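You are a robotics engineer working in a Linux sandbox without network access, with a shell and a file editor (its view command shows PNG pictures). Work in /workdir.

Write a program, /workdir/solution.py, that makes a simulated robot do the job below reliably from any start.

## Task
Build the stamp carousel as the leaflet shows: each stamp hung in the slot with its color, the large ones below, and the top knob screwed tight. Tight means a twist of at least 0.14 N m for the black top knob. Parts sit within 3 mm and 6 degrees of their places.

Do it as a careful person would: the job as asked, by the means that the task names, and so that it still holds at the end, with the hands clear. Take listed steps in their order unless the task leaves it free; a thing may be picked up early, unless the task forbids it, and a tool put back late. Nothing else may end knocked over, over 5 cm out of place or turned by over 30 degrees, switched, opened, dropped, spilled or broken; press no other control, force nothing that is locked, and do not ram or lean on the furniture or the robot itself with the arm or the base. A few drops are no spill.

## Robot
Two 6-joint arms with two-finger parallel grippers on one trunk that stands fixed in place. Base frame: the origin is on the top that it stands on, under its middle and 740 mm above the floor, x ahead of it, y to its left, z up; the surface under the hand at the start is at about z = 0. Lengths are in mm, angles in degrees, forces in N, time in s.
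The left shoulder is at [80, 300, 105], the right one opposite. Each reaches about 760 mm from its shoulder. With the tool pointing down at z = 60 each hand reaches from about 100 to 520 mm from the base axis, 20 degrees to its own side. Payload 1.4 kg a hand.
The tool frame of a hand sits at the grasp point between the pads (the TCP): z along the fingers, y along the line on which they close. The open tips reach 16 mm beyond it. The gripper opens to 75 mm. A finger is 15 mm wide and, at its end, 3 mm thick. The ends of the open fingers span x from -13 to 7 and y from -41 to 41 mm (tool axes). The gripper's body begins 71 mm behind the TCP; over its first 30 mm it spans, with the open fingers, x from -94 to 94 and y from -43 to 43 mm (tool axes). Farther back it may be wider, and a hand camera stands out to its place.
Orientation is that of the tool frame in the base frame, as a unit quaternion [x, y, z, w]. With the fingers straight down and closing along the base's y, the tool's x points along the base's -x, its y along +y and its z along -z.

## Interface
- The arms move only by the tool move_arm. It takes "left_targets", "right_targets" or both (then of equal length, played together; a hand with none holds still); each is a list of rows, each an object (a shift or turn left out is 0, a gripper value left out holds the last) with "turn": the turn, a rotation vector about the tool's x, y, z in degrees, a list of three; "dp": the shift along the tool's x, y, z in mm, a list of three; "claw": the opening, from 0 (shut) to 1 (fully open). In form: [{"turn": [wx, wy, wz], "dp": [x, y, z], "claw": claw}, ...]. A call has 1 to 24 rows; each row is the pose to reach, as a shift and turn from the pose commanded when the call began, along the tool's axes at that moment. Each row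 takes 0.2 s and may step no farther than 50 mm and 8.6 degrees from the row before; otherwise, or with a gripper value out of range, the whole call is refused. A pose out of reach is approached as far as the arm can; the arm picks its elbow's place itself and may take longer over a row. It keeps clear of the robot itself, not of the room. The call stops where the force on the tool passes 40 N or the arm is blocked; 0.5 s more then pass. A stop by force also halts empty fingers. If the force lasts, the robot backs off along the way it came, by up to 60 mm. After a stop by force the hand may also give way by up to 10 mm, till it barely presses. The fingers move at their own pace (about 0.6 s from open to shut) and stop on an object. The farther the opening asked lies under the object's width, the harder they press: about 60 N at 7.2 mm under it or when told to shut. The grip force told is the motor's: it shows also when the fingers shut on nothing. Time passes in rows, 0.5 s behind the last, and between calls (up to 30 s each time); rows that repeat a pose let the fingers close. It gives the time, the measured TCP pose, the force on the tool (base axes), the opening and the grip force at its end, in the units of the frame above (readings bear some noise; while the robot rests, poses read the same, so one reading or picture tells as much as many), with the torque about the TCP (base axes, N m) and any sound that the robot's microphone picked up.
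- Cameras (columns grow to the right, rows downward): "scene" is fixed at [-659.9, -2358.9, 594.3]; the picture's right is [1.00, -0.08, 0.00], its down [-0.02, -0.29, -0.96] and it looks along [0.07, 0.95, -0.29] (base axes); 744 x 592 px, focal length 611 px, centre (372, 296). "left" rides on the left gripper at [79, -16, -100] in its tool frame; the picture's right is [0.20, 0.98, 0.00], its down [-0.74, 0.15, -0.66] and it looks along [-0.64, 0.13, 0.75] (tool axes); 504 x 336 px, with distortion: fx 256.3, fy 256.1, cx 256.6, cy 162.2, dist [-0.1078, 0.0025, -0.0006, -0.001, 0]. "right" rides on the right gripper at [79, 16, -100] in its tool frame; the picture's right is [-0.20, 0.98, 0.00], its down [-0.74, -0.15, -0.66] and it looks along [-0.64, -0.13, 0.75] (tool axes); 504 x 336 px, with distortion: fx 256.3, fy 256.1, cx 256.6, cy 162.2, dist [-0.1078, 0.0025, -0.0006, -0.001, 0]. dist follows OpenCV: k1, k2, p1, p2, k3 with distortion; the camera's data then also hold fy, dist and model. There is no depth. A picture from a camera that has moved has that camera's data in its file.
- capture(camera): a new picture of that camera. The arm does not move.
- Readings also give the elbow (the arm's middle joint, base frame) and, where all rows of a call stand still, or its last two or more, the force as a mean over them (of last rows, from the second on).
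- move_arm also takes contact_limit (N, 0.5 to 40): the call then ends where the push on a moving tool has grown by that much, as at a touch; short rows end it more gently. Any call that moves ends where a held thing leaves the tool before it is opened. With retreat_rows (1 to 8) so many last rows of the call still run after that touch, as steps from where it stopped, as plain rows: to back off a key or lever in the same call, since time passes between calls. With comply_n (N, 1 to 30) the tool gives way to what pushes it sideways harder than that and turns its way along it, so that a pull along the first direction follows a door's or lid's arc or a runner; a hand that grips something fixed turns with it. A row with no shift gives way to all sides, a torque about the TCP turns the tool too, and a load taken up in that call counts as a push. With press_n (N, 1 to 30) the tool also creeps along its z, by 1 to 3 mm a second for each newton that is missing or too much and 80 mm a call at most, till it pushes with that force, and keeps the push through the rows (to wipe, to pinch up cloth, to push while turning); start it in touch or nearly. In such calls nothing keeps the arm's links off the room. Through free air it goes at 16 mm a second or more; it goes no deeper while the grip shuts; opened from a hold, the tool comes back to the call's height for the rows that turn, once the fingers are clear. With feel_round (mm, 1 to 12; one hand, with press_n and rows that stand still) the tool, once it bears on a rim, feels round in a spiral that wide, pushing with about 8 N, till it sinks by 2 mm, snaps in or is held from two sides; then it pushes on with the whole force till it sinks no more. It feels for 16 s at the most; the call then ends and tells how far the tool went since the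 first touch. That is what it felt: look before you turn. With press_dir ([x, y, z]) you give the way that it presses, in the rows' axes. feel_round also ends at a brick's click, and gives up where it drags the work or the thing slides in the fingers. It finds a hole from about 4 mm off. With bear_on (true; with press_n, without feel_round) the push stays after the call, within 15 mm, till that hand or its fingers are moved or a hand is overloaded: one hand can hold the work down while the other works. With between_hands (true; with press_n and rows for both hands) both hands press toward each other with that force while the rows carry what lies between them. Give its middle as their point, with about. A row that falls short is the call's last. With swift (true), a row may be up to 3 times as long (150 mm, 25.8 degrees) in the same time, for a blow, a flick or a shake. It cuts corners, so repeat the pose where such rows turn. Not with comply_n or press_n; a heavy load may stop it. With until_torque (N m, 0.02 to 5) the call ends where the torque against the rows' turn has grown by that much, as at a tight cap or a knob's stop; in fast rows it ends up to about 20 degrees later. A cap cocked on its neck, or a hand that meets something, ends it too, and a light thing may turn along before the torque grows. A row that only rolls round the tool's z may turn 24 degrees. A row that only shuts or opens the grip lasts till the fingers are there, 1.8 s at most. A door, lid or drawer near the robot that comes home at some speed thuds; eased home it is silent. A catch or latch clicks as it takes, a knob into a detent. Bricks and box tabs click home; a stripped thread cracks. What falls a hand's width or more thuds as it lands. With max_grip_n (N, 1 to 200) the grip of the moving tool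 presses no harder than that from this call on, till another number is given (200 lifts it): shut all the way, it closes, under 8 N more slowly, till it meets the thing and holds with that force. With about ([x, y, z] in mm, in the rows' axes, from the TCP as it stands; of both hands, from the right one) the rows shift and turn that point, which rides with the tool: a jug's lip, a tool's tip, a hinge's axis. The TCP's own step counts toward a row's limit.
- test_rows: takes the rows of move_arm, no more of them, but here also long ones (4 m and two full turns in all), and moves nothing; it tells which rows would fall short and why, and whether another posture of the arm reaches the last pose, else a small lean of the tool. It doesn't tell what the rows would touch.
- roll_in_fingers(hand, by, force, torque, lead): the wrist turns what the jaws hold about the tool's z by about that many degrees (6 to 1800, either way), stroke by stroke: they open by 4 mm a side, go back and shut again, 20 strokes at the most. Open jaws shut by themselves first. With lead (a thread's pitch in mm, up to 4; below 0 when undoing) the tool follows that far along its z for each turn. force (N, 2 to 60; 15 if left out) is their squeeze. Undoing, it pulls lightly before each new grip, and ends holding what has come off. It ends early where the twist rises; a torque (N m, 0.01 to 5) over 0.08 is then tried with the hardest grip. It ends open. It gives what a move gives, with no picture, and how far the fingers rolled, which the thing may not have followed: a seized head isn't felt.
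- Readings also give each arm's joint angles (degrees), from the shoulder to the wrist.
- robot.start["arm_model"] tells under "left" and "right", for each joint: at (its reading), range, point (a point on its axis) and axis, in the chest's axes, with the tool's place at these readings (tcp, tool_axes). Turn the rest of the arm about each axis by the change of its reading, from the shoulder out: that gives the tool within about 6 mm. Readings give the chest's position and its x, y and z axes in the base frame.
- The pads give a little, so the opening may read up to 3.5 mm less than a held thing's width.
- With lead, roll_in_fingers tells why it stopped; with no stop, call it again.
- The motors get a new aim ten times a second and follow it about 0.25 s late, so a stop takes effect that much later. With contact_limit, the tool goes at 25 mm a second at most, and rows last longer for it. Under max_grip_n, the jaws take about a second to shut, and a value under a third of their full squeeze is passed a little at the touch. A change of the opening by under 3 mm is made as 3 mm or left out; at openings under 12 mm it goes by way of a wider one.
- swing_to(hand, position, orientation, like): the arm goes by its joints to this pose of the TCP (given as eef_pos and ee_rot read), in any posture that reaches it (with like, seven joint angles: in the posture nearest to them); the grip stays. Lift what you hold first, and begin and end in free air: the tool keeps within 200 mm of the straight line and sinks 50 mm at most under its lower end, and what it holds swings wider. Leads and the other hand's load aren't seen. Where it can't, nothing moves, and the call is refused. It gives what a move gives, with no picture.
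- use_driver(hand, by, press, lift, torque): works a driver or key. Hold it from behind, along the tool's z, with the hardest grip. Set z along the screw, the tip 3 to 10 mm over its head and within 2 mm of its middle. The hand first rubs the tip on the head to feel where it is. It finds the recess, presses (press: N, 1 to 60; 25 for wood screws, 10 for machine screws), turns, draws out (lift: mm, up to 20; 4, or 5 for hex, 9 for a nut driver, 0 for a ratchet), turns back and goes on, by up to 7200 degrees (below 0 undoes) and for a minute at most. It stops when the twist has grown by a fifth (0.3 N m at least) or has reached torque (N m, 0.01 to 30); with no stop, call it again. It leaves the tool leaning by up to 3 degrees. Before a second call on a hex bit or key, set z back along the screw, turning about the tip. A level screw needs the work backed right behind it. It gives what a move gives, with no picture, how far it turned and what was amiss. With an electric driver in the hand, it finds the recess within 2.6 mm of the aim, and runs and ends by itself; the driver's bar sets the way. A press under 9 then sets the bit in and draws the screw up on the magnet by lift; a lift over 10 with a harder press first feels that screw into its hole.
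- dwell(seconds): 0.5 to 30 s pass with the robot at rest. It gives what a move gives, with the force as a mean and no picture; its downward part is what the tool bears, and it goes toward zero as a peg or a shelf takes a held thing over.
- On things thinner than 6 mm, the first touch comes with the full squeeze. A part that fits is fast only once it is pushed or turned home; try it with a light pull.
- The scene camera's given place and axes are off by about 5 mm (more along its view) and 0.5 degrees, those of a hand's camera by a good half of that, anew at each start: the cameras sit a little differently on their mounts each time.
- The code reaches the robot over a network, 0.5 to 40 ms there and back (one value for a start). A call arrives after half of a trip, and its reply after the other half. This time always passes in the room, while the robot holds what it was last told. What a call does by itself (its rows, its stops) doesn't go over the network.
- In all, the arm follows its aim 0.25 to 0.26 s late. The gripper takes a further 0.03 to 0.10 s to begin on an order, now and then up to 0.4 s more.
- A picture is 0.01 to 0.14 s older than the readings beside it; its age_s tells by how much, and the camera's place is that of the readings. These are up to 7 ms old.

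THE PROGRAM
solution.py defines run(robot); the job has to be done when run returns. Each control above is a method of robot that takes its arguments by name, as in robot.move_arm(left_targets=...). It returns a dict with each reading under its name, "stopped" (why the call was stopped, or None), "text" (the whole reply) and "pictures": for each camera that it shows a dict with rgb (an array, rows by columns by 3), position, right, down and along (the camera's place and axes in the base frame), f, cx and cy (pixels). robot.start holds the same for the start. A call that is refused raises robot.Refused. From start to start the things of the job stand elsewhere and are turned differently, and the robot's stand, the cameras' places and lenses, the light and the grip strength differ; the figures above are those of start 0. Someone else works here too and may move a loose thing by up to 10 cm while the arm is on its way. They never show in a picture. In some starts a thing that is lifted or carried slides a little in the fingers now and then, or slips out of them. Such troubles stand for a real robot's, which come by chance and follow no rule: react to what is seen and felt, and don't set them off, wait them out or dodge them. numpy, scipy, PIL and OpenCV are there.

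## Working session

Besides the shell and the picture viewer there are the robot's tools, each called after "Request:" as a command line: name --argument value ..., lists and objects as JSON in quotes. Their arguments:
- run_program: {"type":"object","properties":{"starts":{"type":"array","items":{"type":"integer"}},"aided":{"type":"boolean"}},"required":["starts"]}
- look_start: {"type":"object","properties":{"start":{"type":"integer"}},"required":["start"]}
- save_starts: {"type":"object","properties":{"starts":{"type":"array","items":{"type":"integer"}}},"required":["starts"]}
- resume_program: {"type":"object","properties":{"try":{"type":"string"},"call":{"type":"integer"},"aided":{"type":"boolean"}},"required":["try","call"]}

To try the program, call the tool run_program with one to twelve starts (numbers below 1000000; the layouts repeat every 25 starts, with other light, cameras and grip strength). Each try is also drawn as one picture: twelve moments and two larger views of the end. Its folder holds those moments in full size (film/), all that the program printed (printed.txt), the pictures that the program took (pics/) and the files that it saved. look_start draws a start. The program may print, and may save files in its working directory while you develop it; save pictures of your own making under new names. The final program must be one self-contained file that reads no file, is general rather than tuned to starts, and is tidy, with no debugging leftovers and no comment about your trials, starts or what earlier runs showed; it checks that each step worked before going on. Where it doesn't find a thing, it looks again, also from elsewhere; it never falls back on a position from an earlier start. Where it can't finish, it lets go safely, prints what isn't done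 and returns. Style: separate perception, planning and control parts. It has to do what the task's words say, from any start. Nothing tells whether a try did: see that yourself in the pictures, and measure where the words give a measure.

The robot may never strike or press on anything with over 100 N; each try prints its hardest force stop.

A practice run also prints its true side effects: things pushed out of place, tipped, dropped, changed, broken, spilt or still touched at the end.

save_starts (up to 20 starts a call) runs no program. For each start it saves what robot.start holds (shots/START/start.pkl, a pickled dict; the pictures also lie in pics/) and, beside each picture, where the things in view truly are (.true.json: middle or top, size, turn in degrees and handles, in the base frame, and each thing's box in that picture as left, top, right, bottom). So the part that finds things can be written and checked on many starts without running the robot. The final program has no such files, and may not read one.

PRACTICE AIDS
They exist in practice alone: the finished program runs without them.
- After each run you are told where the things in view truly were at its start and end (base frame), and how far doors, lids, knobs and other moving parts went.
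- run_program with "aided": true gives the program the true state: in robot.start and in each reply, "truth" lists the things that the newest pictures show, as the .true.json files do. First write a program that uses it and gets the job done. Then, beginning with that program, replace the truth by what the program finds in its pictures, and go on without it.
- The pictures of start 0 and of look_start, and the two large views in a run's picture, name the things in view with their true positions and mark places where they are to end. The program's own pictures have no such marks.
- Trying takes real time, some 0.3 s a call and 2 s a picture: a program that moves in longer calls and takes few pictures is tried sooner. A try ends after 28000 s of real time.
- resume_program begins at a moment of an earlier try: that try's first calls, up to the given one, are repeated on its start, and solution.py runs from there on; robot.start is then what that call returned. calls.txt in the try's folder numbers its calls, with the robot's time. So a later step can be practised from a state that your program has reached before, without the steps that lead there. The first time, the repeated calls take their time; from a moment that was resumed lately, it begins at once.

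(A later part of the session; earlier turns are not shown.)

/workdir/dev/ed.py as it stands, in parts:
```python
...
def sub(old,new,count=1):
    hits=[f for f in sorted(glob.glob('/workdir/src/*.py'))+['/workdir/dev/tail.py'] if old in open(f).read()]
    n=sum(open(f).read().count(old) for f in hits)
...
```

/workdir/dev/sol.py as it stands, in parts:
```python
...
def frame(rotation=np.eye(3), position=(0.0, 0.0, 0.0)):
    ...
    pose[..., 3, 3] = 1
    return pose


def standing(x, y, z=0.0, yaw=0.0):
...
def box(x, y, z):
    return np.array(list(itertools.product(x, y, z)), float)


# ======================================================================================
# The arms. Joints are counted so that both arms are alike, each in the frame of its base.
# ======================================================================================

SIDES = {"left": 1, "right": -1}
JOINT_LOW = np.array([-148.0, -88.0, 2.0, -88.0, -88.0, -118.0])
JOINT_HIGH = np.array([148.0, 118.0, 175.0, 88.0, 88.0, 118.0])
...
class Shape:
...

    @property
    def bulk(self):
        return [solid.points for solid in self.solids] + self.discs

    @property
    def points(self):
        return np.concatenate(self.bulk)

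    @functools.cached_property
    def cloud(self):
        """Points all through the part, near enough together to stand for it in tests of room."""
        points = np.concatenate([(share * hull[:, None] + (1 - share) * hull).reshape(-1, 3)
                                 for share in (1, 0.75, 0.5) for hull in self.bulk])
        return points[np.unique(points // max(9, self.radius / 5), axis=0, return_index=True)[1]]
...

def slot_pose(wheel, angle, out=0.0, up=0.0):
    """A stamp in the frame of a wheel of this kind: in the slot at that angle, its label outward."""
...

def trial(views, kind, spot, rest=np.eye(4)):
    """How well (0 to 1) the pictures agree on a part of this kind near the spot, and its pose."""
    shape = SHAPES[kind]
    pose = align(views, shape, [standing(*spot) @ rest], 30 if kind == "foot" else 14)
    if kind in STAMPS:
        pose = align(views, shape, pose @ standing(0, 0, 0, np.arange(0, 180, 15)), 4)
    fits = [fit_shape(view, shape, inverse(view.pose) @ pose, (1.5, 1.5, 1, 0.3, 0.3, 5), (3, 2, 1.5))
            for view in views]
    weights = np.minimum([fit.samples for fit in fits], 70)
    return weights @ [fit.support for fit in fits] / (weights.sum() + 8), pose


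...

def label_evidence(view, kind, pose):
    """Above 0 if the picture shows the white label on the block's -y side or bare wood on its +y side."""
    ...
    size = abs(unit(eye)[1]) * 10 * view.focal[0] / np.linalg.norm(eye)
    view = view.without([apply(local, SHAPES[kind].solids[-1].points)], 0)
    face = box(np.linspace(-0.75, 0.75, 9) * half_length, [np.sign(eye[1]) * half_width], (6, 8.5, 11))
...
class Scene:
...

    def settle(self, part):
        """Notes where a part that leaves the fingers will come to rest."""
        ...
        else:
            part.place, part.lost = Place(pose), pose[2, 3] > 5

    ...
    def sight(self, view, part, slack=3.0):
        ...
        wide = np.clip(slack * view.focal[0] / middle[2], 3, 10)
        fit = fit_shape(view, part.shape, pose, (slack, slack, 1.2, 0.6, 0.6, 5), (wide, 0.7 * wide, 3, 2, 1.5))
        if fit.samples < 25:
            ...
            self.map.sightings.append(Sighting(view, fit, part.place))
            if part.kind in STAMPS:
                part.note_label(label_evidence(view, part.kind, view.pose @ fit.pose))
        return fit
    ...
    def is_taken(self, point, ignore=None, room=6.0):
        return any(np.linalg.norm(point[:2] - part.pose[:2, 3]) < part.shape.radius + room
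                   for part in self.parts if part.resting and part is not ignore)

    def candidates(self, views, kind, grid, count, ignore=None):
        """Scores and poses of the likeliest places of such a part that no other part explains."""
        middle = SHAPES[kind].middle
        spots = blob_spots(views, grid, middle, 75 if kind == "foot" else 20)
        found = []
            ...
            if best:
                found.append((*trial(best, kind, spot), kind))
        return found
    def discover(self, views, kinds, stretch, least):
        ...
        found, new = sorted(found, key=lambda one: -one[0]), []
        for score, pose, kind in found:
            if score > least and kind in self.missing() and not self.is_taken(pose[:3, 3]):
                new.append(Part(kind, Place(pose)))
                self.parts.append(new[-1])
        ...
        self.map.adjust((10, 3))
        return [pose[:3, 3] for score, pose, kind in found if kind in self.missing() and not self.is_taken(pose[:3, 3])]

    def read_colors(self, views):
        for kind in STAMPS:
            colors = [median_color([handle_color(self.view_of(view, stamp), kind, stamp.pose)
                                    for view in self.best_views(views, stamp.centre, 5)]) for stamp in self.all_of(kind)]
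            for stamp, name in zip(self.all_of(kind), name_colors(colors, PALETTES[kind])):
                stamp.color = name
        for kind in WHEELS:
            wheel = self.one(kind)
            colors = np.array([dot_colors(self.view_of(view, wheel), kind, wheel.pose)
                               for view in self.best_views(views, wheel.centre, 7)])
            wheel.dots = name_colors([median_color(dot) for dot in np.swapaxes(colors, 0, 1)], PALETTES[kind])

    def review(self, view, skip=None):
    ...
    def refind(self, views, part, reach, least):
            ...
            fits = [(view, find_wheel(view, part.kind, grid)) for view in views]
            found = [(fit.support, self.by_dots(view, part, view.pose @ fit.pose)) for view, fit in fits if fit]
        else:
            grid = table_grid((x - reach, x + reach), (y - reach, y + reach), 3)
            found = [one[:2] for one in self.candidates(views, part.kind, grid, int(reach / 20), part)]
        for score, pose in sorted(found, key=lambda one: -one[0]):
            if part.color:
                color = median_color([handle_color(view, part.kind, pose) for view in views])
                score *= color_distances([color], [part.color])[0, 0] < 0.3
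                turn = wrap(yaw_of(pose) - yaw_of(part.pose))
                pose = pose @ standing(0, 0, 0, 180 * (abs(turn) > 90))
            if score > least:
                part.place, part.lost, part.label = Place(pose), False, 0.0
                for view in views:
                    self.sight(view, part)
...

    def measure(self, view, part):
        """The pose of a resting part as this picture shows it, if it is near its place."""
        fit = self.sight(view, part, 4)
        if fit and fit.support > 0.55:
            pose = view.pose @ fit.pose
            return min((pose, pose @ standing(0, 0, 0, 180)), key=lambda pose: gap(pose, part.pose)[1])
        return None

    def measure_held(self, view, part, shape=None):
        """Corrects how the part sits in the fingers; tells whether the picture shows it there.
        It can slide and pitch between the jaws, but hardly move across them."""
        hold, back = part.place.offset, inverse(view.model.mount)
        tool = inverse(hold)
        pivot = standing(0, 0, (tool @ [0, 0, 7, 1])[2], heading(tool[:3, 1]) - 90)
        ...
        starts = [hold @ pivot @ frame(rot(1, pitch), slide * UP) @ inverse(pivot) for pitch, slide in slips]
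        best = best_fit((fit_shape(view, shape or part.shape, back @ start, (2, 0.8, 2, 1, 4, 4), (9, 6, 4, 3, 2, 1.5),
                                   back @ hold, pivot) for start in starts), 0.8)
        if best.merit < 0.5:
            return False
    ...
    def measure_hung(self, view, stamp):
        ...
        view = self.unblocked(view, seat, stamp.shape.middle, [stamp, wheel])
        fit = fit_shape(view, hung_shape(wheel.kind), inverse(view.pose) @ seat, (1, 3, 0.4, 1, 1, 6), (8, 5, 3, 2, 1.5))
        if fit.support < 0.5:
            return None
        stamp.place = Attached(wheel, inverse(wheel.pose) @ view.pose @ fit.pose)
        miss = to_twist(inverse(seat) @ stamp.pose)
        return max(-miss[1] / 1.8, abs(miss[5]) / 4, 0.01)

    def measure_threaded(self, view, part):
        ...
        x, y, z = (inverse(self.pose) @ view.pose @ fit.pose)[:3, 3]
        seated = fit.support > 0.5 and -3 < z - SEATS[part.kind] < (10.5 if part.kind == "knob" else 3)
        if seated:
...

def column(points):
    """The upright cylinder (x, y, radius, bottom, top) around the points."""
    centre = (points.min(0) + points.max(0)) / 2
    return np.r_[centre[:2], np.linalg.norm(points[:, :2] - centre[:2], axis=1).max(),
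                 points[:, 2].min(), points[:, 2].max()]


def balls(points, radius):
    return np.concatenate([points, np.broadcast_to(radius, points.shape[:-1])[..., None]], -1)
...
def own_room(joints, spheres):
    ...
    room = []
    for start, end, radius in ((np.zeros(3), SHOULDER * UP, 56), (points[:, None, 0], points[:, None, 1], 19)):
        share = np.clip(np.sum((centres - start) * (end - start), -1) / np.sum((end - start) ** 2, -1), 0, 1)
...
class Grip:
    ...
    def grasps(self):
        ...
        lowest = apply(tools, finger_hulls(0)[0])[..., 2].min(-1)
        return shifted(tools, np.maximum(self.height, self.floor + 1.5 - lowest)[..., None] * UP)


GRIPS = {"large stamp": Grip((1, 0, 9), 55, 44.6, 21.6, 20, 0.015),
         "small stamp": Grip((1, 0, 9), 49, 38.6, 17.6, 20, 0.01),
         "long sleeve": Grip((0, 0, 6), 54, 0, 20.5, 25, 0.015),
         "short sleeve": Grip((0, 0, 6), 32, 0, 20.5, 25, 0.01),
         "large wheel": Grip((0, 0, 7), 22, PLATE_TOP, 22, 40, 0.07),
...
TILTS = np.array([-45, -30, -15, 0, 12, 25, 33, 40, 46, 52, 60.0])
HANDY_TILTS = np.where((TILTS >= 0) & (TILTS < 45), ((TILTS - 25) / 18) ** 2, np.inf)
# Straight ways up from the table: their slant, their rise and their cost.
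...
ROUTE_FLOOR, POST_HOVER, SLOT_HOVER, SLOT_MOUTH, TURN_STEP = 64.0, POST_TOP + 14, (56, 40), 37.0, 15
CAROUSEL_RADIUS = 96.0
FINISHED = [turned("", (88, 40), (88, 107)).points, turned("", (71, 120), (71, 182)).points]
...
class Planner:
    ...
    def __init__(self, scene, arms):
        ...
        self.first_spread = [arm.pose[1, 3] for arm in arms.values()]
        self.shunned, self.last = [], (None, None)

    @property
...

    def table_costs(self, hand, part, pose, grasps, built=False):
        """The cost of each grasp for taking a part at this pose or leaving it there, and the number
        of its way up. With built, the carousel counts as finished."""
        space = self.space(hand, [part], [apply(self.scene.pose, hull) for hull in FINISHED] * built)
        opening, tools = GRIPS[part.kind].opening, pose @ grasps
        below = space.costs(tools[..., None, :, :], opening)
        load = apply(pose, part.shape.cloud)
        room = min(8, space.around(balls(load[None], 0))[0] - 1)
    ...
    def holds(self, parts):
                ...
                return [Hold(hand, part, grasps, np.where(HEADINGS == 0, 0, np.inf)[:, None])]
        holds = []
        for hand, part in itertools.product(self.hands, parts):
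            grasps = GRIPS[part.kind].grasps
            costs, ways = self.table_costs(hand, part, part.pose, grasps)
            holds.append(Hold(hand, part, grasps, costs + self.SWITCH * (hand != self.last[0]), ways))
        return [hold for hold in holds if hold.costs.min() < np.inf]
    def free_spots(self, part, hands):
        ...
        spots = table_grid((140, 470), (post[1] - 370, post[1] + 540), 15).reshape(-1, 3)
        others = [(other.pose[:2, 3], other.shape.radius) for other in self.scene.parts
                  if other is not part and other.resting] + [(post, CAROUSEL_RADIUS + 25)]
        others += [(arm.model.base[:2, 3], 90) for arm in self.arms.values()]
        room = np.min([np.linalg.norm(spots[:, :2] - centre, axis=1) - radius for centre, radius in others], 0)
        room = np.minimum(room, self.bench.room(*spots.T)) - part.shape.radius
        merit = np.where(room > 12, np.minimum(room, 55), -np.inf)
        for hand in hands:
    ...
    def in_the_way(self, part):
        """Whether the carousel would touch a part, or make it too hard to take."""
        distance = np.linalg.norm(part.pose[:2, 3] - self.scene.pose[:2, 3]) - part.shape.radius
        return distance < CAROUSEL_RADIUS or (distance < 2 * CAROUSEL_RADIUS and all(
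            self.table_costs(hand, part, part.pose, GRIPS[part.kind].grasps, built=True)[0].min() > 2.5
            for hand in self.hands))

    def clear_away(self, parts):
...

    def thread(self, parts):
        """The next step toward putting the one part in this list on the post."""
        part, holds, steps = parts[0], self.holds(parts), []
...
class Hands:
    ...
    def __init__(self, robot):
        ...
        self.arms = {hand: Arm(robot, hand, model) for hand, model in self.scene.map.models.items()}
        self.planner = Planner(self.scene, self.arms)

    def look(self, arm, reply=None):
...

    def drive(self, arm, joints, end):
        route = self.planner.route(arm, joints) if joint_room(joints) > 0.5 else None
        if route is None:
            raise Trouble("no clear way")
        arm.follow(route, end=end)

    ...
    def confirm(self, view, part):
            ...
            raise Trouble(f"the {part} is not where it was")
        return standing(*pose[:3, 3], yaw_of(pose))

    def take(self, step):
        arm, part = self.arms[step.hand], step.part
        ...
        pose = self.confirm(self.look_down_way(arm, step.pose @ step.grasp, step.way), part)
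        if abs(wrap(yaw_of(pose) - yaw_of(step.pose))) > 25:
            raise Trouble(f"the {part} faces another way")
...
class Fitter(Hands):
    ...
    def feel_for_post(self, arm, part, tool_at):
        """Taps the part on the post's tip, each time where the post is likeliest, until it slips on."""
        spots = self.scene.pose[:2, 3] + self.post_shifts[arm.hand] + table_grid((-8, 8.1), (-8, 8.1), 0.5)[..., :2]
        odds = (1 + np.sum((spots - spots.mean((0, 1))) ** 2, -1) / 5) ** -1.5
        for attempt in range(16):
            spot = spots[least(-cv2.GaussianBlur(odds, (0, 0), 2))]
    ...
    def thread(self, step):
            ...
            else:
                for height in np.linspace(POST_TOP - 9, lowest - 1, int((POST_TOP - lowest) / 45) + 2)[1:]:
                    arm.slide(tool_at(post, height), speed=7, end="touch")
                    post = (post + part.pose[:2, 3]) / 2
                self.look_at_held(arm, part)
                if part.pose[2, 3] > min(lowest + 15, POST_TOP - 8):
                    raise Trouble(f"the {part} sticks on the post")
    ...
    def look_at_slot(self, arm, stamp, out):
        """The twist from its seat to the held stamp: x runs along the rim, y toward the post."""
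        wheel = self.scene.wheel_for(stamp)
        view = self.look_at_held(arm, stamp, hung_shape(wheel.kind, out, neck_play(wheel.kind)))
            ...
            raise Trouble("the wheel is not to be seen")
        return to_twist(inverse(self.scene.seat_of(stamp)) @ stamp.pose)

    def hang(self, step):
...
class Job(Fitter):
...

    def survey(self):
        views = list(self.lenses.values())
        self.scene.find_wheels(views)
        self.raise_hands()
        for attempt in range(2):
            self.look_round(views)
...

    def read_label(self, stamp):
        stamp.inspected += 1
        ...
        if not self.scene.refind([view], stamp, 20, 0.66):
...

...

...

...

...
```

```bash
cd /workdir; cp -r src /tmp/src_026; cat > /tmp/e1.py <<'E'
import sys; sys.path.insert(0,'/workdir/dev')
from ed import sub
# ---- geometry
sub('''def column(points):
    """The upright cylinder (x, y, radius, bottom, top) around the points."""
    centre = (points.min(0) + points.max(0)) / 2
    return np.r_[centre[:2], np.linalg.norm(points[:, :2] - centre[:2], axis=1).max(),
                 points[:, 2].min(), points[:, 2].max()]


def balls(''','def balls(')
sub('''    return np.array(list(itertools.product(x, y, z)), float)
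''','''    return np.array(list(itertools.product(x, y, z)), float)


def column(points):
    """The upright cylinder (x, y, radius, bottom, top) around the points."""
    centre = (points.min(0) + points.max(0)) / 2
    return np.r_[centre[:2], np.linalg.norm(points[:, :2] - centre[:2], axis=1).max(),
                 points[:, 2].min(), points[:, 2].max()]
''')
# ---- lying rests
sub('''def slot_pose(wheel, angle''','''def toppled(kind, spin, balance):
    """A part on its side with its middle over the origin: turned by spin about its axis, then tipped
    until the point of its axis at the height balance is as low as it gets."""
    shape = SHAPES[kind]
    poses = frame(rot(1, np.arange(60, 120, 0.5)) @ rot(2, spin)) @ standing(0, 0, -shape.middle)
    poses = shifted(poses, -apply(poses, shape.points)[..., 2].min(1)[:, None] * UP)
    return poses[np.argmin(apply(poses, [balance * UP])[:, 0, 2])]


LYING = {**{kind: [toppled(kind, spin, 24) for spin in (0, 90)] for kind in STAMPS},
         **{kind: [toppled(kind, 0, 24)] for kind in ("long sleeve", "short sleeve")},
         "knob": [toppled("knob", 0, balance) for balance in (10, 20)]}


def slot_pose(wheel, angle''')
sub('''    pose = align(views, shape, [standing(*spot) @ rest], 30 if kind == "foot" else 14)
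    if kind in STAMPS:
        pose = align(views, shape, pose @ standing(0, 0, 0, np.arange(0, 180, 15)), 4)
    fits = [fit_shape(view, shape, inverse(view.pose) @ pose, (1.5, 1.5, 1, 0.3, 0.3, 5), (3, 2, 1.5))
            for view in views]
''','''    if lean_of(rest) > 45:
        pose = align(views, shape, standing(*spot, np.arange(0, 360, 12)) @ rest, 20)
        pose = align(views, shape, pose @ inverse(rest) @ standing(0, 0, 0, np.arange(-9, 10, 3)) @ rest, 4)
    else:
        pose = align(views, shape, [standing(*spot)], 30 if kind == "foot" else 14)
        if kind in STAMPS:
            pose = align(views, shape, pose @ standing(0, 0, 0, np.arange(0, 180, 15)), 4)
    fits = [fit_shape(view, shape, inverse(view.pose) @ pose, (1.5, 1.5, 1, 0.3, 0.3, 5), (3, 2, 1.5),
                      pivot=inverse(rest)) for view in views]
''')
sub('''def trial(views, kind, spot, rest=np.eye(4)):
    """How well (0 to 1) the pictures agree on a part of this kind near the spot, and its pose."""''',
'''def trial(views, kind, spot, rest):
    """How well (0 to 1) the pictures agree on a part of this kind near the spot, and its place."""''')
sub("/ (weights.sum() + 8), pose\n","/ (weights.sum() + 8), Place(pose, rest)\n")
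sub('''def label_evidence(view, kind, pose):''','''def label_evidence(view, kind, pose, shape):''')
sub('''    view = view.without([apply(local, SHAPES[kind].solids[-1].points)], 0)''','''    view = view.without([apply(local, solid.points) for solid in shape.solids[3:]], 0)''')
sub('''label_evidence(view, part.kind, view.pose @ fit.pose))''','''label_evidence(view, part.kind, view.pose @ fit.pose, part.shape))''')
sub('''    @property
    def resting(self):
        return isinstance(self.place, Place) and not self.lost
''','''    @property
    def resting(self):
        return isinstance(self.place, Place) and not self.lost

    @property
    def lying(self):
        return self.resting and lean_of(self.pose) > 45

    def distance(self, points):
        """How far the points are beside the part, seen from above."""
        x, y, radius = column(np.concatenate(self.hulls))[:3]
        return np.linalg.norm(points[..., :2] - [x, y], axis=-1) - radius
''')
sub("part.place, part.lost = Place(pose), pose[2, 3] > 5","part.place, part.lost = Place(pose), pose[2, 3] > 5 or lean_of(pose) > 15")
sub('''(slack, slack, 1.2, 0.6, 0.6, 5), (wide, 0.7 * wide, 3, 2, 1.5))''','''(slack, slack, 1.2, 0.6, 0.6, 5), (wide, 0.7 * wide, 3, 2, 1.5),
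                        pivot=inverse(part.place.rest))''')
sub('''        return any(np.linalg.norm(point[:2] - part.pose[:2, 3]) < part.shape.radius + room
                   for part in self.parts if part.resting and part is not ignore)
''','''        return any(part.distance(point) < room for part in self.parts if part.resting and part is not ignore)
''')
sub('''    def candidates(self, views, kind, grid, count, ignore=None):
        """Scores and poses of the likeliest places of such a part that no other part explains."""
        middle = SHAPES[kind].middle
''','''    def candidates(self, views, kind, grid, count, ignore=None, rest=np.eye(4)):
        """The likeliest places of such a part that no other part explains, with their scores."""
        middle = apply(rest, [SHAPES[kind].middle * UP])[0, 2]
''')
sub("found.append((*trial(best, kind, spot), kind))","found.append((*trial(best, kind, spot, rest), kind))")
sub('''        for score, pose, kind in found:
            if score > least and kind in self.missing() and not self.is_taken(pose[:3, 3]):
                new.append(Part(kind, Place(pose)))''','''        for score, place, kind in found:
            if score > least and kind in self.missing() and not self.is_taken(place.pose[:3, 3]):
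                new.append(Part(kind, place))''')
sub('''        return [pose[:3, 3] for score, pose, kind in found if kind in self.missing() and not self.is_taken(pose[:3, 3])]''',
'''        leads = [place.pose[:3, 3] for score, place, kind in found if kind in self.missing()]
        return [lead for lead in leads if not self.is_taken(lead)]''')
sub('''        for kind in STAMPS:
            colors = [median_color([handle_color(self.view_of(view, stamp), kind, stamp.pose)
                                    for view in self.best_views(views, stamp.centre, 5)]) for stamp in self.all_of(kind)]
            for stamp, name in zip(self.all_of(kind), name_colors(colors, PALETTES[kind])):
                stamp.color = name
        for kind in WHEELS:
            wheel = self.one(kind)
            colors = np.array([dot_colors(self.view_of(view, wheel), kind, wheel.pose)
                               for view in self.best_views(views, wheel.centre, 7)])
            wheel.dots = name_colors([median_color(dot) for dot in np.swapaxes(colors, 0, 1)], PALETTES[kind])
''','''        """Names the colors of the stamps and dots that have none yet."""
        for kind in STAMPS:
            new = [stamp for stamp in self.all_of(kind) if not stamp.color]
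            free = [name for name in PALETTES[kind] if all(stamp.color != name for stamp in self.all_of(kind))]
            colors = [median_color([handle_color(self.view_of(view, stamp), kind, stamp.pose)
                                    for view in self.best_views(views, stamp.centre, 5)]) for stamp in new]
            for stamp, name in zip(new, name_colors(colors, free) if new else ()):
                stamp.color = name
        for wheel in (part for part in self.parts if part.kind in WHEELS and not part.dots):
            colors = np.array([dot_colors(self.view_of(view, wheel), wheel.kind, wheel.pose)
                               for view in self.best_views(views, wheel.centre, 7)])
            wheel.dots = name_colors([median_color(dot) for dot in np.swapaxes(colors, 0, 1)], PALETTES[wheel.kind])
''')
sub('''            found = [(fit.support, self.by_dots(view, part, view.pose @ fit.pose)) for view, fit in fits if fit]
        else:
            grid = table_grid((x - reach, x + reach), (y - reach, y + reach), 3)
            found = [one[:2] for one in self.candidates(views, part.kind, grid, int(reach / 20), part)]
        for score, pose in sorted(found, key=lambda one: -one[0]):
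            if part.color:
                color = median_color([handle_color(view, part.kind, pose) for view in views])
                score *= color_distances([color], [part.color])[0, 0] < 0.3
                turn = wrap(yaw_of(pose) - yaw_of(part.pose))
                pose = pose @ standing(0, 0, 0, 180 * (abs(turn) > 90))
            if score > least:
                part.place, part.lost, part.label = Place(pose), False, 0.0
''','''            found = [(fit.support, Place(self.by_dots(view, part, view.pose @ fit.pose))) for view, fit in fits if fit]
        else:
            grid = table_grid((x - reach, x + reach), (y - reach, y + reach), 3)
            found = [one[:2] for rest in [np.eye(4), *LYING.get(part.kind, ())]
                     for one in self.candidates(views, part.kind, grid, int(reach / 20), part, rest)]
        for score, place in sorted(found, key=lambda one: -one[0]):
            if part.color:
                color = median_color([handle_color(view, part.kind, place.pose) for view in views])
                score *= color_distances([color], [part.color])[0, 0] < 0.3
            if score > least:
                part.place, part.lost, part.label = place, False, 0.0
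''')
sub('''    def measure(self, view, part):
        """The pose of a resting part as this picture shows it, if it is near its place."""
        fit = self.sight(view, part, 4)
        if fit and fit.support > 0.55:
            pose = view.pose @ fit.pose
            return min((pose, pose @ standing(0, 0, 0, 180)), key=lambda pose: gap(pose, part.pose)[1])
        return None
''','''    def check_yaw(self, view, stamp):
        """Turns a standing stamp on the map if a close picture shows its block clearly better that way."""
        view, pose = self.view_of(view, stamp), inverse(view.pose) @ stamp.pose
        fits = [fit_shape(view, stamp.shape, pose @ turn, (4, 4, 1.2, 0.6, 0.6, 8), (8, 5, 3, 2, 1.5))
                for turn in standing(0, 0, 0, [0, 20, -20, 40, -40, 60, -60, 80, -80])]
        best = max(fits, key=lambda fit: fit.support)
        if best.support > max(0.66, fits[0].support + 0.03) and gap(fits[0].pose, best.pose)[1] > 5:
            stamp.place = Place(view.pose @ best.pose)
            stamp.label *= gap(pose, best.pose)[1] < 40

    def measure(self, view, part):
        """The pose of a resting part as this picture shows it, if it is near its place."""
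        if part.kind in STAMPS and not part.lying:
            self.check_yaw(view, part)
        rest, fit = part.place.rest, self.sight(view, part, 4)
        if not fit or fit.support < 0.55:
            return None
        level = view.pose @ fit.pose @ inverse(rest)
        return standing(*level[:3, 3], yaw_of(level)) @ part.place.rest
''')
sub('''    def measure_held(self, view, part, shape=None):
        """Corrects how the part sits in the fingers; tells whether the picture shows it there.
        It can slide and pitch between the jaws, but hardly move across them."""
        hold, back = part.place.offset, inverse(view.model.mount)
''','''    def measure_held(self, view, part, shape=None):
        """Corrects how the part sits in the fingers; tells whether the picture shows it there.
        It can slide and pitch between the jaws, but hardly move across them."""
        shape, hold, back = shape or part.shape, part.place.offset, inverse(view.model.mount)
''')
sub('''        best = best_fit((fit_shape(view, shape or part.shape, back @ start, (2, 0.8, 2, 1, 4, 4), (9, 6, 4, 3, 2, 1.5),
                                   back @ hold, pivot) for start in starts), 0.8)
''','''        plain = part.kind not in STAMPS or shows_block(view, shape, back @ hold)
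        slack, enough = ((2, 0.8, 2, 1, 4, 4), 0.8) if plain else ((1.5, 0.8, 1.5, 0.5, 1, 0.1), 0.55)
        best = best_fit((fit_shape(view, shape, back @ start, slack, (9, 6, 4, 3, 2, 1.5), back @ hold, pivot)
                         for start in starts), enough)
''')
sub('''        if part.kind in STAMPS:
            part.note_label(label_evidence(view, part.kind, view.pose @ best.pose))''','''        if part.kind in STAMPS:
            part.note_label(label_evidence(view, part.kind, view.pose @ best.pose, shape))''')
sub('''def label_evidence(''','''def shows_block(view, shape, pose):
    """Whether enough of a stamp's block is in sight to tell how it is turned."""
    return np.sum(outline(view, shape, pose).paints == "wood") >= 25


def label_evidence(''')
sub('''        fit = fit_shape(view, hung_shape(wheel.kind), inverse(view.pose) @ seat, (1, 3, 0.4, 1, 1, 6), (8, 5, 3, 2, 1.5))
        if fit.support < 0.5:
            return None
        stamp.place = Attached(wheel, inverse(wheel.pose) @ view.pose @ fit.pose)
        miss = to_twist(inverse(seat) @ stamp.pose)
        return max(-miss[1] / 1.8, abs(miss[5]) / 4, 0.01)
''','''        shape, pose = hung_shape(wheel.kind), inverse(view.pose) @ seat
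        slack = (1, 3, 0.4, 1, 1, 6 if shows_block(view, shape, pose) else 0.1)
        fit = fit_shape(view, shape, pose, slack, (8, 5, 3, 2, 1.5), pivot=standing(0, 0, shape.middle))
        if fit.support < 0.5:
            return None
        stamp.place = Attached(wheel, inverse(wheel.pose) @ view.pose @ fit.pose)
        miss = self.miss_of(stamp)
        if abs(miss[5]) < 5:
            stamp.place.offset = stamp.place.offset @ standing(0, 0, 0, -miss[5])
        return max(-miss[1] / 1.8, abs(miss[5]) / 5, 0.01)
''')
sub('''    def settle(self, part):''','''    def miss_of(self, stamp):
        """The twist from its seat to a stamp, taken at its head: x runs along the rim, y toward the post."""
        head = standing(0, 0, STAMPS[stamp.kind][3])
        return to_twist(inverse(self.seat_of(stamp) @ head) @ stamp.pose @ head)

    def settle(self, part):''')
sub('''        """The twist from its seat to the held stamp: x runs along the rim, y toward the post."""
''','''        """The twist from its seat to the held stamp, as a new picture shows them."""
''')
sub("        return to_twist(inverse(self.scene.seat_of(stamp)) @ stamp.pose)\n","        return self.scene.miss_of(stamp)\n")
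sub('''-3 < z - SEATS[part.kind] < (10.5 if part.kind == "knob" else 3)''','''-4.5 < z - SEATS[part.kind] < (12 if part.kind == "knob" else 4.5)''')
sub('''        return standing(*pose[:3, 3], yaw_of(pose))

    def take''','''        return pose

    def take''')
sub("if abs(wrap(yaw_of(pose) - yaw_of(step.pose))) > 25:","if gap(pose, step.pose)[1] > 25:")
# ---- planning
sub('''        return shifted(tools, np.maximum(self.height, self.floor + 1.5 - lowest)[..., None] * UP)
''','''        return shifted(tools, np.maximum(self.height, self.floor + 1.5 - lowest)[..., None] * UP)

    @property
    def slanting_grasps(self):
        """Likewise for a part on its side: by the fingertips, and so slanting that it can be stood up."""
        return tool_pose(self.height * UP, HEADINGS[:, None], SLANTS) @ frame(position=(-1, 0, -11))
''')
sub('''HANDY_TILTS =''','''SLANTS = np.array([-60, -55, -50, -46, -42, 33, 40, 46, 50, 54, 60.0])
HANDY_TILTS =''')
sub('''        self.shunned, self.last = [], (None, None)
''','''        self.shunned, self.last, self.wanted = [], (None, None), None
''')
sub('''        below = space.costs(tools[..., None, :, :], opening)
''','''        level = abs(tools[..., 2, 1]) < 0.15
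        below = np.full(level.shape, np.inf)
        below[level] = space.costs(tools[level][:, None], opening)
''')
sub('''    def table_costs(self, hand, part, pose, grasps, built=False):
        """The cost of each grasp for taking a part at this pose or leaving it there, and the number
        of its way up. With built, the carousel counts as finished."""
        space = self.space(hand, [part], ''','''    def table_costs(self, hand, part, pose, grasps, built=False, without=None):
        """The cost of each grasp for taking a part at this pose or leaving it there, and the number
        of its way up. With built, the carousel counts as finished."""
        space = self.space(hand, [part, without], ''')
sub('''        holds = []
        for hand, part in itertools.product(self.hands, parts):
            grasps = GRIPS[part.kind].grasps
            costs, ways = self.table_costs(hand, part, part.pose, grasps)
''','''        return self.takes(parts)

    def takes(self, parts, **changes):
        holds = []
        for hand, part in itertools.product(self.hands, parts):
            grasps = GRIPS[part.kind].slanting_grasps if part.lying else GRIPS[part.kind].grasps
            costs, ways = self.table_costs(hand, part, part.pose, grasps, **changes)
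''')
sub('''        others = [(other.pose[:2, 3], other.shape.radius) for other in self.scene.parts
                  if other is not part and other.resting] + [(post, CAROUSEL_RADIUS + 25)]
        others += [(arm.model.base[:2, 3], 90) for arm in self.arms.values()]
        room = np.min([np.linalg.norm(spots[:, :2] - centre, axis=1) - radius for centre, radius in others], 0)
        room = np.minimum(room, self.bench.room(*spots.T)) - part.shape.radius
''','''        areas = [(post, CAROUSEL_RADIUS + 25)] + [(arm.model.base[:2, 3], 90) for arm in self.arms.values()]
        rooms = [np.linalg.norm(spots[:, :2] - centre, axis=1) - radius for centre, radius in areas]
        rooms += [other.distance(spots) - NEIGHBOURHOOD * (other is self.wanted)
                  for other in self.scene.parts if other is not part and other.resting]
        room = np.minimum(np.min(rooms, 0), self.bench.room(*spots.T)) - part.shape.radius
''')
sub("CAROUSEL_RADIUS = 96.0","CAROUSEL_RADIUS, NEIGHBOURHOOD = 96.0, 140.0")
sub('''        distance = np.linalg.norm(part.pose[:2, 3] - self.scene.pose[:2, 3]) - part.shape.radius
        return distance < CAROUSEL_RADIUS or (distance < 2 * CAROUSEL_RADIUS and all(
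            self.table_costs(hand, part, part.pose, GRIPS[part.kind].grasps, built=True)[0].min() > 2.5
            for hand in self.hands))
''','''        distance = part.distance(self.scene.pose[:3, 3])
        return distance < CAROUSEL_RADIUS or (distance < 2 * CAROUSEL_RADIUS and all(
            hold.costs.min() > 2.7 for hold in self.takes([part], built=True)))
''')
sub('''    def thread(self, parts):
        """The next step toward putting''','''    def make_way(self, part):
        """The first step toward moving a neighbour that keeps the hands from a part."""
        self.wanted = part
        near = [other for other in self.scene.parts if other.resting and not other.fitted and other is not part
                and part.distance(other.centre) < NEIGHBOURHOOD]
        near.sort(key=lambda other: (not self.takes([part], without=other), part.distance(other.centre)))
        return next((step for other in near if (step := self.clear_away([other])).cost < np.inf), Step(np.inf))

    def thread(self, parts):
        """The next step toward putting''')
sub("((np.zeros(3), SHOULDER * UP, 56),","((np.zeros(3), SHOULDER * UP, 61),")
# ---- control
sub('''        self.planner = Planner(self.scene, self.arms)
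''','''        self.planner, self.active = Planner(self.scene, self.arms), None
''')
sub('''    def drive(self, arm, joints, end):
''','''    def drive(self, arm, joints, end):
        if arm is not self.active:
            self.active = arm
            arm.synchronize()
''')
sub('''table_grid((-8, 8.1), (-8, 8.1), 0.5)''','''table_grid((-9, 9.1), (-9, 9.1), 0.5)''')
sub("for attempt in range(16):","for attempt in range(40):")
sub('''                for height in np.linspace(POST_TOP - 9, lowest - 1, int((POST_TOP - lowest) / 45) + 2)[1:]:
                    arm.slide(tool_at(post, height), speed=7, end="touch")
                    post = (post + part.pose[:2, 3]) / 2
                self.look_at_held(arm, part)
''','''                for height in np.linspace(POST_TOP - 16, lowest - 1, int((POST_TOP - lowest) / 45) + 2):
                    arm.slide(tool_at(post, height), speed=7, end="touch")
                    post = (post + part.pose[:2, 3]) / 2
                    if part.pose[2, 3] > height + 12:
                        break
                self.look_at_held(arm, part)
''')
# ---- job
sub('''        if not any(self.scene.held_by(arm) for arm in self.arms.values()):
            for part in parts:
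                if part.lost:
                    return self.search(part)
                if not part.resting and part.kind in STAMPS:
                    return self.perform(self.planner.reseat(part))
                if not part.resting:
                    return self.inspect(part)
                if part.kind in STAMPS and part.label < 0.6 and part.inspected < 3:
                    return self.read_label(part)
        return self.perform(plan(parts))

    def perform(self, step):
        if step.cost == np.inf:
            raise Unfinished("no hand can do the next step")
''','''        for held in filter(None, map(self.scene.held_by, self.arms.values())):
            return self.perform(plan([held]) if held in parts else self.planner.clear_away([held]))
        for part in parts:
            if part.lost:
                return self.search(part)
            if part.lying:
                parts, plan = [part], self.planner.clear_away
                break
            if not part.resting:
                return self.perform(self.planner.reseat(part)) if part.kind in STAMPS else self.inspect(part)
            if part.kind in STAMPS and part.label < 0.6 and part.inspected < 3:
                return self.read_label(part)
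        step = plan(parts)
        if step.cost == np.inf:
            step = self.planner.make_way(parts[0])
            parts[0].abandoned = step.cost == np.inf
        return self.perform(step)

    def perform(self, step):
        if step.cost == np.inf:
            raise Trouble("no hand can do the next step")
''')
sub('''        if not self.scene.refind([view], stamp, 20, 0.66):
            self.confirm(view, stamp)
        self.scene.review(view, skip=stamp)
''','''        self.confirm(view, stamp)
''')
sub('''        self.persist(pending, lambda parts: self.advance(parts, plan), 6 + 2 * COUNTS[kind])
''','''        self.persist(pending, lambda parts: self.advance(parts, plan), 6 + 2 * COUNTS[kind])
        if kind in self.scene.missing():
            self.survey([])
            self.persist(pending, lambda parts: self.advance(parts, plan), 8)
''')
sub('''    def survey(self):
        views = list(self.lenses.values())
        self.scene.find_wheels(views)
        self.raise_hands()
        for attempt in range(2):''','''    def survey(self, views):
        for attempt in range(2):''')
sub('''        self.survey()
        for kind in SEATS:''','''        self.begin()
        for kind in SEATS:''')
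sub('''    def read_label(self, stamp):''','''    def begin(self):
        views = list(self.lenses.values())
        self.scene.find_wheels(views)
        self.raise_hands()
        self.survey(views)

    def read_label(self, stamp):''')
sub("Job.survey = lambda s: None","Job.begin = lambda s: None")
sub("_wrap(Job, 'survey', None, lambda r, s:","_wrap(Job, 'survey', None, lambda r, s, v:")
sub("to_twist(inverse(s.seat_of(p)) @ p.pose), _hungerr","s.miss_of(p), _hungerr")
sub("            for a in job.arms.values(): a.robot = _R\n","            for a in job.arms.values(): a.robot = _R\n            job.__dict__.setdefault('active', None); job.planner.__dict__.setdefault('wanted', None); _JOB.append(job)\n")
E
python3 /tmp/e1.py; cd dev; python3 p2.py 11 7 22 | cut -c1-900
```

```text
11 0s ['left', 'right'] STUCK
7 17s ['left', 'right'] taL1.5[long slee t60] poL0.1 CLEAR taL4.5[small whe t12] CLEAR taL4.5RELAY CLEAR taL4.5[large tea t25] <37/22 0.0s> CLEAR taL4.5RELAY taL4.0[large whe t46 w1] poL3.0drop14 taL0.3[large gre t25] slL0.3 taL2.1[large pin t12] slL0.5 <88/51 0.0s> taL2.2[large pur t33] <85/53 0.0s> slL1.1 tuL1.6 <54/31 0.0s>TURN-15 taL0.1[large yel t25] slL0.1 tuL2.0 <55/22 0.0s>TURN120 taL0.3[large tea t25] <55/36 0.0s> slL0.3 taL1.4[large blu t12] slL1.2 tuL1.8TURN45 taL0.3[large red t25] slL0.2 tuL3.6TURN90 taL2.0[large ora t12] <59/29 0.0s> slL1.0 <76/28 0.2s> taL0.0[short sle t33] poL0.0 taL0.0[small whe t33] poL0.0 <50/30 0.0s> taL0.7[small bla t25] slL0.2 taL1.7[small blu t25] slL0.9 taL2.0[small red t25] slL0.4 tuL2.2TURN75 taL0.4[small ora t25] slL0.2 taL3.0[small yel t33] slL1.8 tuL2.4TURN75 taL0.7[small gre t25] slL0.2 taL0.6[collar t25] poL0.1 taL0.4[knob t33] poL0.2 stroke
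22 12s ['left', 'right'] taL0.5[long slee t60] poL0.1 CLEAR taL4.5[small blu t33] CLEAR taL4.5 <79/41 0.1s>RELAY taL3.0[large whe t46] <81/50 0.0s> poL3.0 <50/33 0.0s>drop14 taL0.8[large pin t25] slL0.4 taL1.0[large blu t25] slL0.6 taL1.7[large gre t12] slL0.5 taL1.8[large ora t12] slL1.1 taL2.3[large yel t33] slL2.2 taL2.8[large red t12 w2] slL0.7 taL3.0[large tea t33 w2] slL0.7 tuL2.0 <58/22 0.0s>TURN-105 taL0.4[large pur t25] <47/24 0.0s> slL0.2 taL1.4[short sle t52] poL0.0 taL0.0[small whe t40] poL0.0 taL0.5[small yel t33] slL0.5 taL0.6[small red t33] slL0.6 taL1.1[small blu t25] slL0.6 <73/48 0.0s> taL1.2[small bla t25] slL0.4 tuL2.7 <38/13 0.0s>TURN-60 taL0.8[small ora t33] slL0.6 taL2.7[small gre t25] slL0.2 taL0.1[collar t33] poL0.1 taL1.4[knob t33] poL0.4 stroke left -1.3 -70 t40
```

```bash
cd /workdir/dev; ls /tmp/scene*.pkl; python3 - <<'E'
from p1 import *
for s in (11,):
    if not os.path.exists(f'/tmp/scene{s}.pkl'):
        S=pickle.load(open(min(glob.glob(f'/workdir/runs/026_start{s}/st/*'),key=lambda f:int(f.split('/')[-1][:-4])),'rb')).scene; pickle.dump(S,open(f'/tmp/scene{s}.pkl','wb'))
E
python3 p2.py 11 | cut -c1-600; cat p1.py
```

```text
/tmp/scene104.pkl
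/tmp/scene107.pkl
/tmp/scene108.pkl
/tmp/scene111.pkl
/tmp/scene113.pkl
/tmp/scene121.pkl
/tmp/scene122.pkl
/tmp/scene124.pkl
11 21s ['left', 'right'] taR1.1[long slee t60] poR0.2 CLEAR taR4.6[collar t25] CLEAR taR4.5 <63/38 0.0s>RELAY CLEAR taR4.5[small gre t12] CLEAR taR4.5RELAY taR3.0[large whe t46] poR3.0drop14 taL0.5[large gre t25] slL0.1 taL0.2[large pur t25] slL0.1 taL0.7[large tea t33] slL0.4 taR0.9[large red t25] slR0.1 taR1.4[large pin t25 w2] slR0.4 taL1.9[large yel t40] slL1.1 taR2.9[large blu t25 w2] slR0.6 <86/50 0.0s> tuR1.8TURN-105 taR0.2[large ora t25] slR0.1 taR0.4[short sle t33] <63/37 0.1s> poR0.0 taR0.0[small whe t33] poR0.0 taR0.4[small ora t25] slR0.2 taR0.8[small yel t25] <61/35 0.0s> slR0.6 t
from lib import *
from t18 import kind_of
import time,sys
class FakeArm:
    def __init__(s,h,m): s.hand,s.model,s.joints,s.sense,s.opening=h,m,parked(h),np.zeros(6),40
    @property
    def pose(s): return s.model.tool(s.joints)
def perceive(s):
    M,V,T=load(s); S=Scene(); S.map=M; t=time.time()
    S.find_wheels(V); y=np.mean([p.pose[1,3] for p in S.parts])
    S.discover(V,['foot'],(y-500,y+500),.6); y=S.pose[1,3]
    kinds=[k for k in SHAPES if k not in WHEELS and k!='foot']
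    S.discover(V,kinds,(y-480,y+560),.68); m=S.missing()
    if m: S.discover(V,kinds,(y-480,y+560),.55)
    S.read_colors(V)
    W={k:T[k.replace(' ',' stamp ')] for k in WHEELS}
    a=np.array([S.one(k).pose[:2,3] for k in W]); b=np.array([t_['centre'][:2] for t_ in W.values()])
    G=standing(*a.mean(0),0,heading(a[0]-a[1])-heading(b[0]-b[1]))@standing(*-b.mean(0)); out=[]
    for p in S.parts:
        n=min(T,key=lambda n:np.linalg.norm(apply(G,[T[n]['centre']])[0,:2]-p.pose[:2,3])); d=np.linalg.norm(apply(G,[T[n]['centre']])[0,:2]-p.pose[:2,3])
        if p.kind=='foot': continue
        if d>4 or kind_of(n)!=p.kind or (p.color and n!=str(p)): out.append(f'!!{p} {n} {d:.0f}')
        elif p.color: out.append(f"{d:.1f}/{wrap(yaw_of(p.pose)-yaw_of(G)-T[n]['yaw']):.0f}/{p.label:.1f}")
        else: out.append(f'{d:.1f}')
    print(s,'foot',S.pose[:2,3],'missing',m,S.missing(),f'{time.time()-t:.0f}s',len(M.sightings),' '.join(out),S.one('large wheel').dots,S.one('small wheel').dots)
    return S
if __name__=='__main__':
    for s in map(int,sys.argv[1:]):
        S=perceive(s); pickle.dump(S,open(f'/tmp/scene{s}.pkl','wb'))
```

```bash
cd /workdir/dev; cat > z5.py <<'E'
from p2 import *
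rng=np.random.default_rng(int(sys.argv[1])); out=[]
for k in LYING: print(k,[ (round(lean_of(r)),apply(r,[SHAPES[k].middle*UP])[0].round(1)) for r in LYING[k]])
for s in (11,104,107,108,113,121):
    S=fresh(s); A={h:FakeArm(h,S.map.models[h]) for h in SIDES}; P=Planner(S,A)
    for kind in ('long sleeve','large wheel'):
        p=S.one(kind); p.place=Attached(S,standing(0,0,SEATS[kind])); p.fitted=True
    cand=[p for p in S.parts if p.kind in LYING and p.resting and p.distance(S.pose[:3,3])>110]; line=[]
    for p in rng.choice(cand,7,replace=False):
        old=p.place; p.place=Attached(S,standing(0,0,-500))
        for _ in range(50):
            rest=LYING[p.kind][rng.integers(len(LYING[p.kind]))]; pl=Place(standing(*(old.pose[:2,3]+rng.normal(0,22,2)),0,rng.uniform(0,360))@rest,rest)
            if not any(S.is_taken(x,room=12) for x in apply(pl.pose,np.outer([0,.5,1],UP)*p.shape.points[:,2].max())): break
        p.place=pl; t=time.time(); H=P.takes([p]); st=P.clear_away([p]); r=f'{p.kind[:7]} h{len(H)} {st.cost:.1f}'
        if st.cost<np.inf:
            r+=f' t{tilt_of(st.grasp):.0f}'
        else:
            mw=P.make_way(p); r+=f' way:{mw.cost:.1f}'
        line.append(r+f' {time.time()-t:.0f}s'); p.place=old
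    print(s,'; '.join(line))
E
python3 z5.py 0
```

```text
large stamp [(100, array([ 0. ,  0. , 12.2])), (88, array([ 0. ,  0. , 11.8]))]
small stamp [(94, array([0. , 0. , 9.8])), (88, array([0. , 0. , 9.9]))]
long sleeve [(90, array([ 0.,  0., 11.]))]
short sleeve [(90, array([ 0.,  0., 11.]))]
knob [(68, array([ 0. ,  0. , 16.6])), (90, array([ 0.,  0., 15.]))]
11 large s h0 inf way:5.1 3s; knob h0 inf way:5.0 1s; large s h0 inf way:4.9 2s; large s h2 6.3 t60 2s; large s h0 inf way:4.9 3s; large s h2 6.1 t60 2s; short s h1 7.9 t54 1s
104 small s h0 inf way:6.3 1s; large s h0 inf way:4.9 2s; small s h1 8.6 t-55 1s; small s h0 inf way:4.9 1s; large s h0 inf way:4.9 3s; small s h1 11.5 t-60 1s; large s h2 11.2 t-60 2s
107 large s h0 inf way:5.1 1s; small s h0 inf way:5.0 1s; small s h0 inf way:4.9 1s; large s h0 inf way:8.2 1s; small s h0 inf way:5.0 1s; small s h0 inf way:5.1 1s; large s h0 inf way:5.1 1s
108 short s h1 inf way:4.9 4s; large s h1 8.7 t-55 1s; large s h0 inf way:inf 0s; knob h1 inf way:4.9 4s; small s h0 inf way:4.9 3s; small s h0 inf way:4.9 2s; large s h0 inf way:4.9 2s
113 large s h1 7.5 t60 1s; large s h1 7.5 t60 1s; large s h0 inf way:4.9 3s; large s h1 6.6 t60 1s; small s h0 inf way:4.9 2s; large s h0 inf way:4.9 3s; large s h0 inf way:4.9 3sTraceback (most recent call last):
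  File "/workdir/dev/z5.py", line 7, in <module>
    p=S.one(kind); p.place=Attached(S,standing(0,0,SEATS[kind])); p.fitted=True
                   ^^^^^^^
AttributeError: 'NoneType' object has no attribute 'place' and no __dict__ for setting new attributes
```

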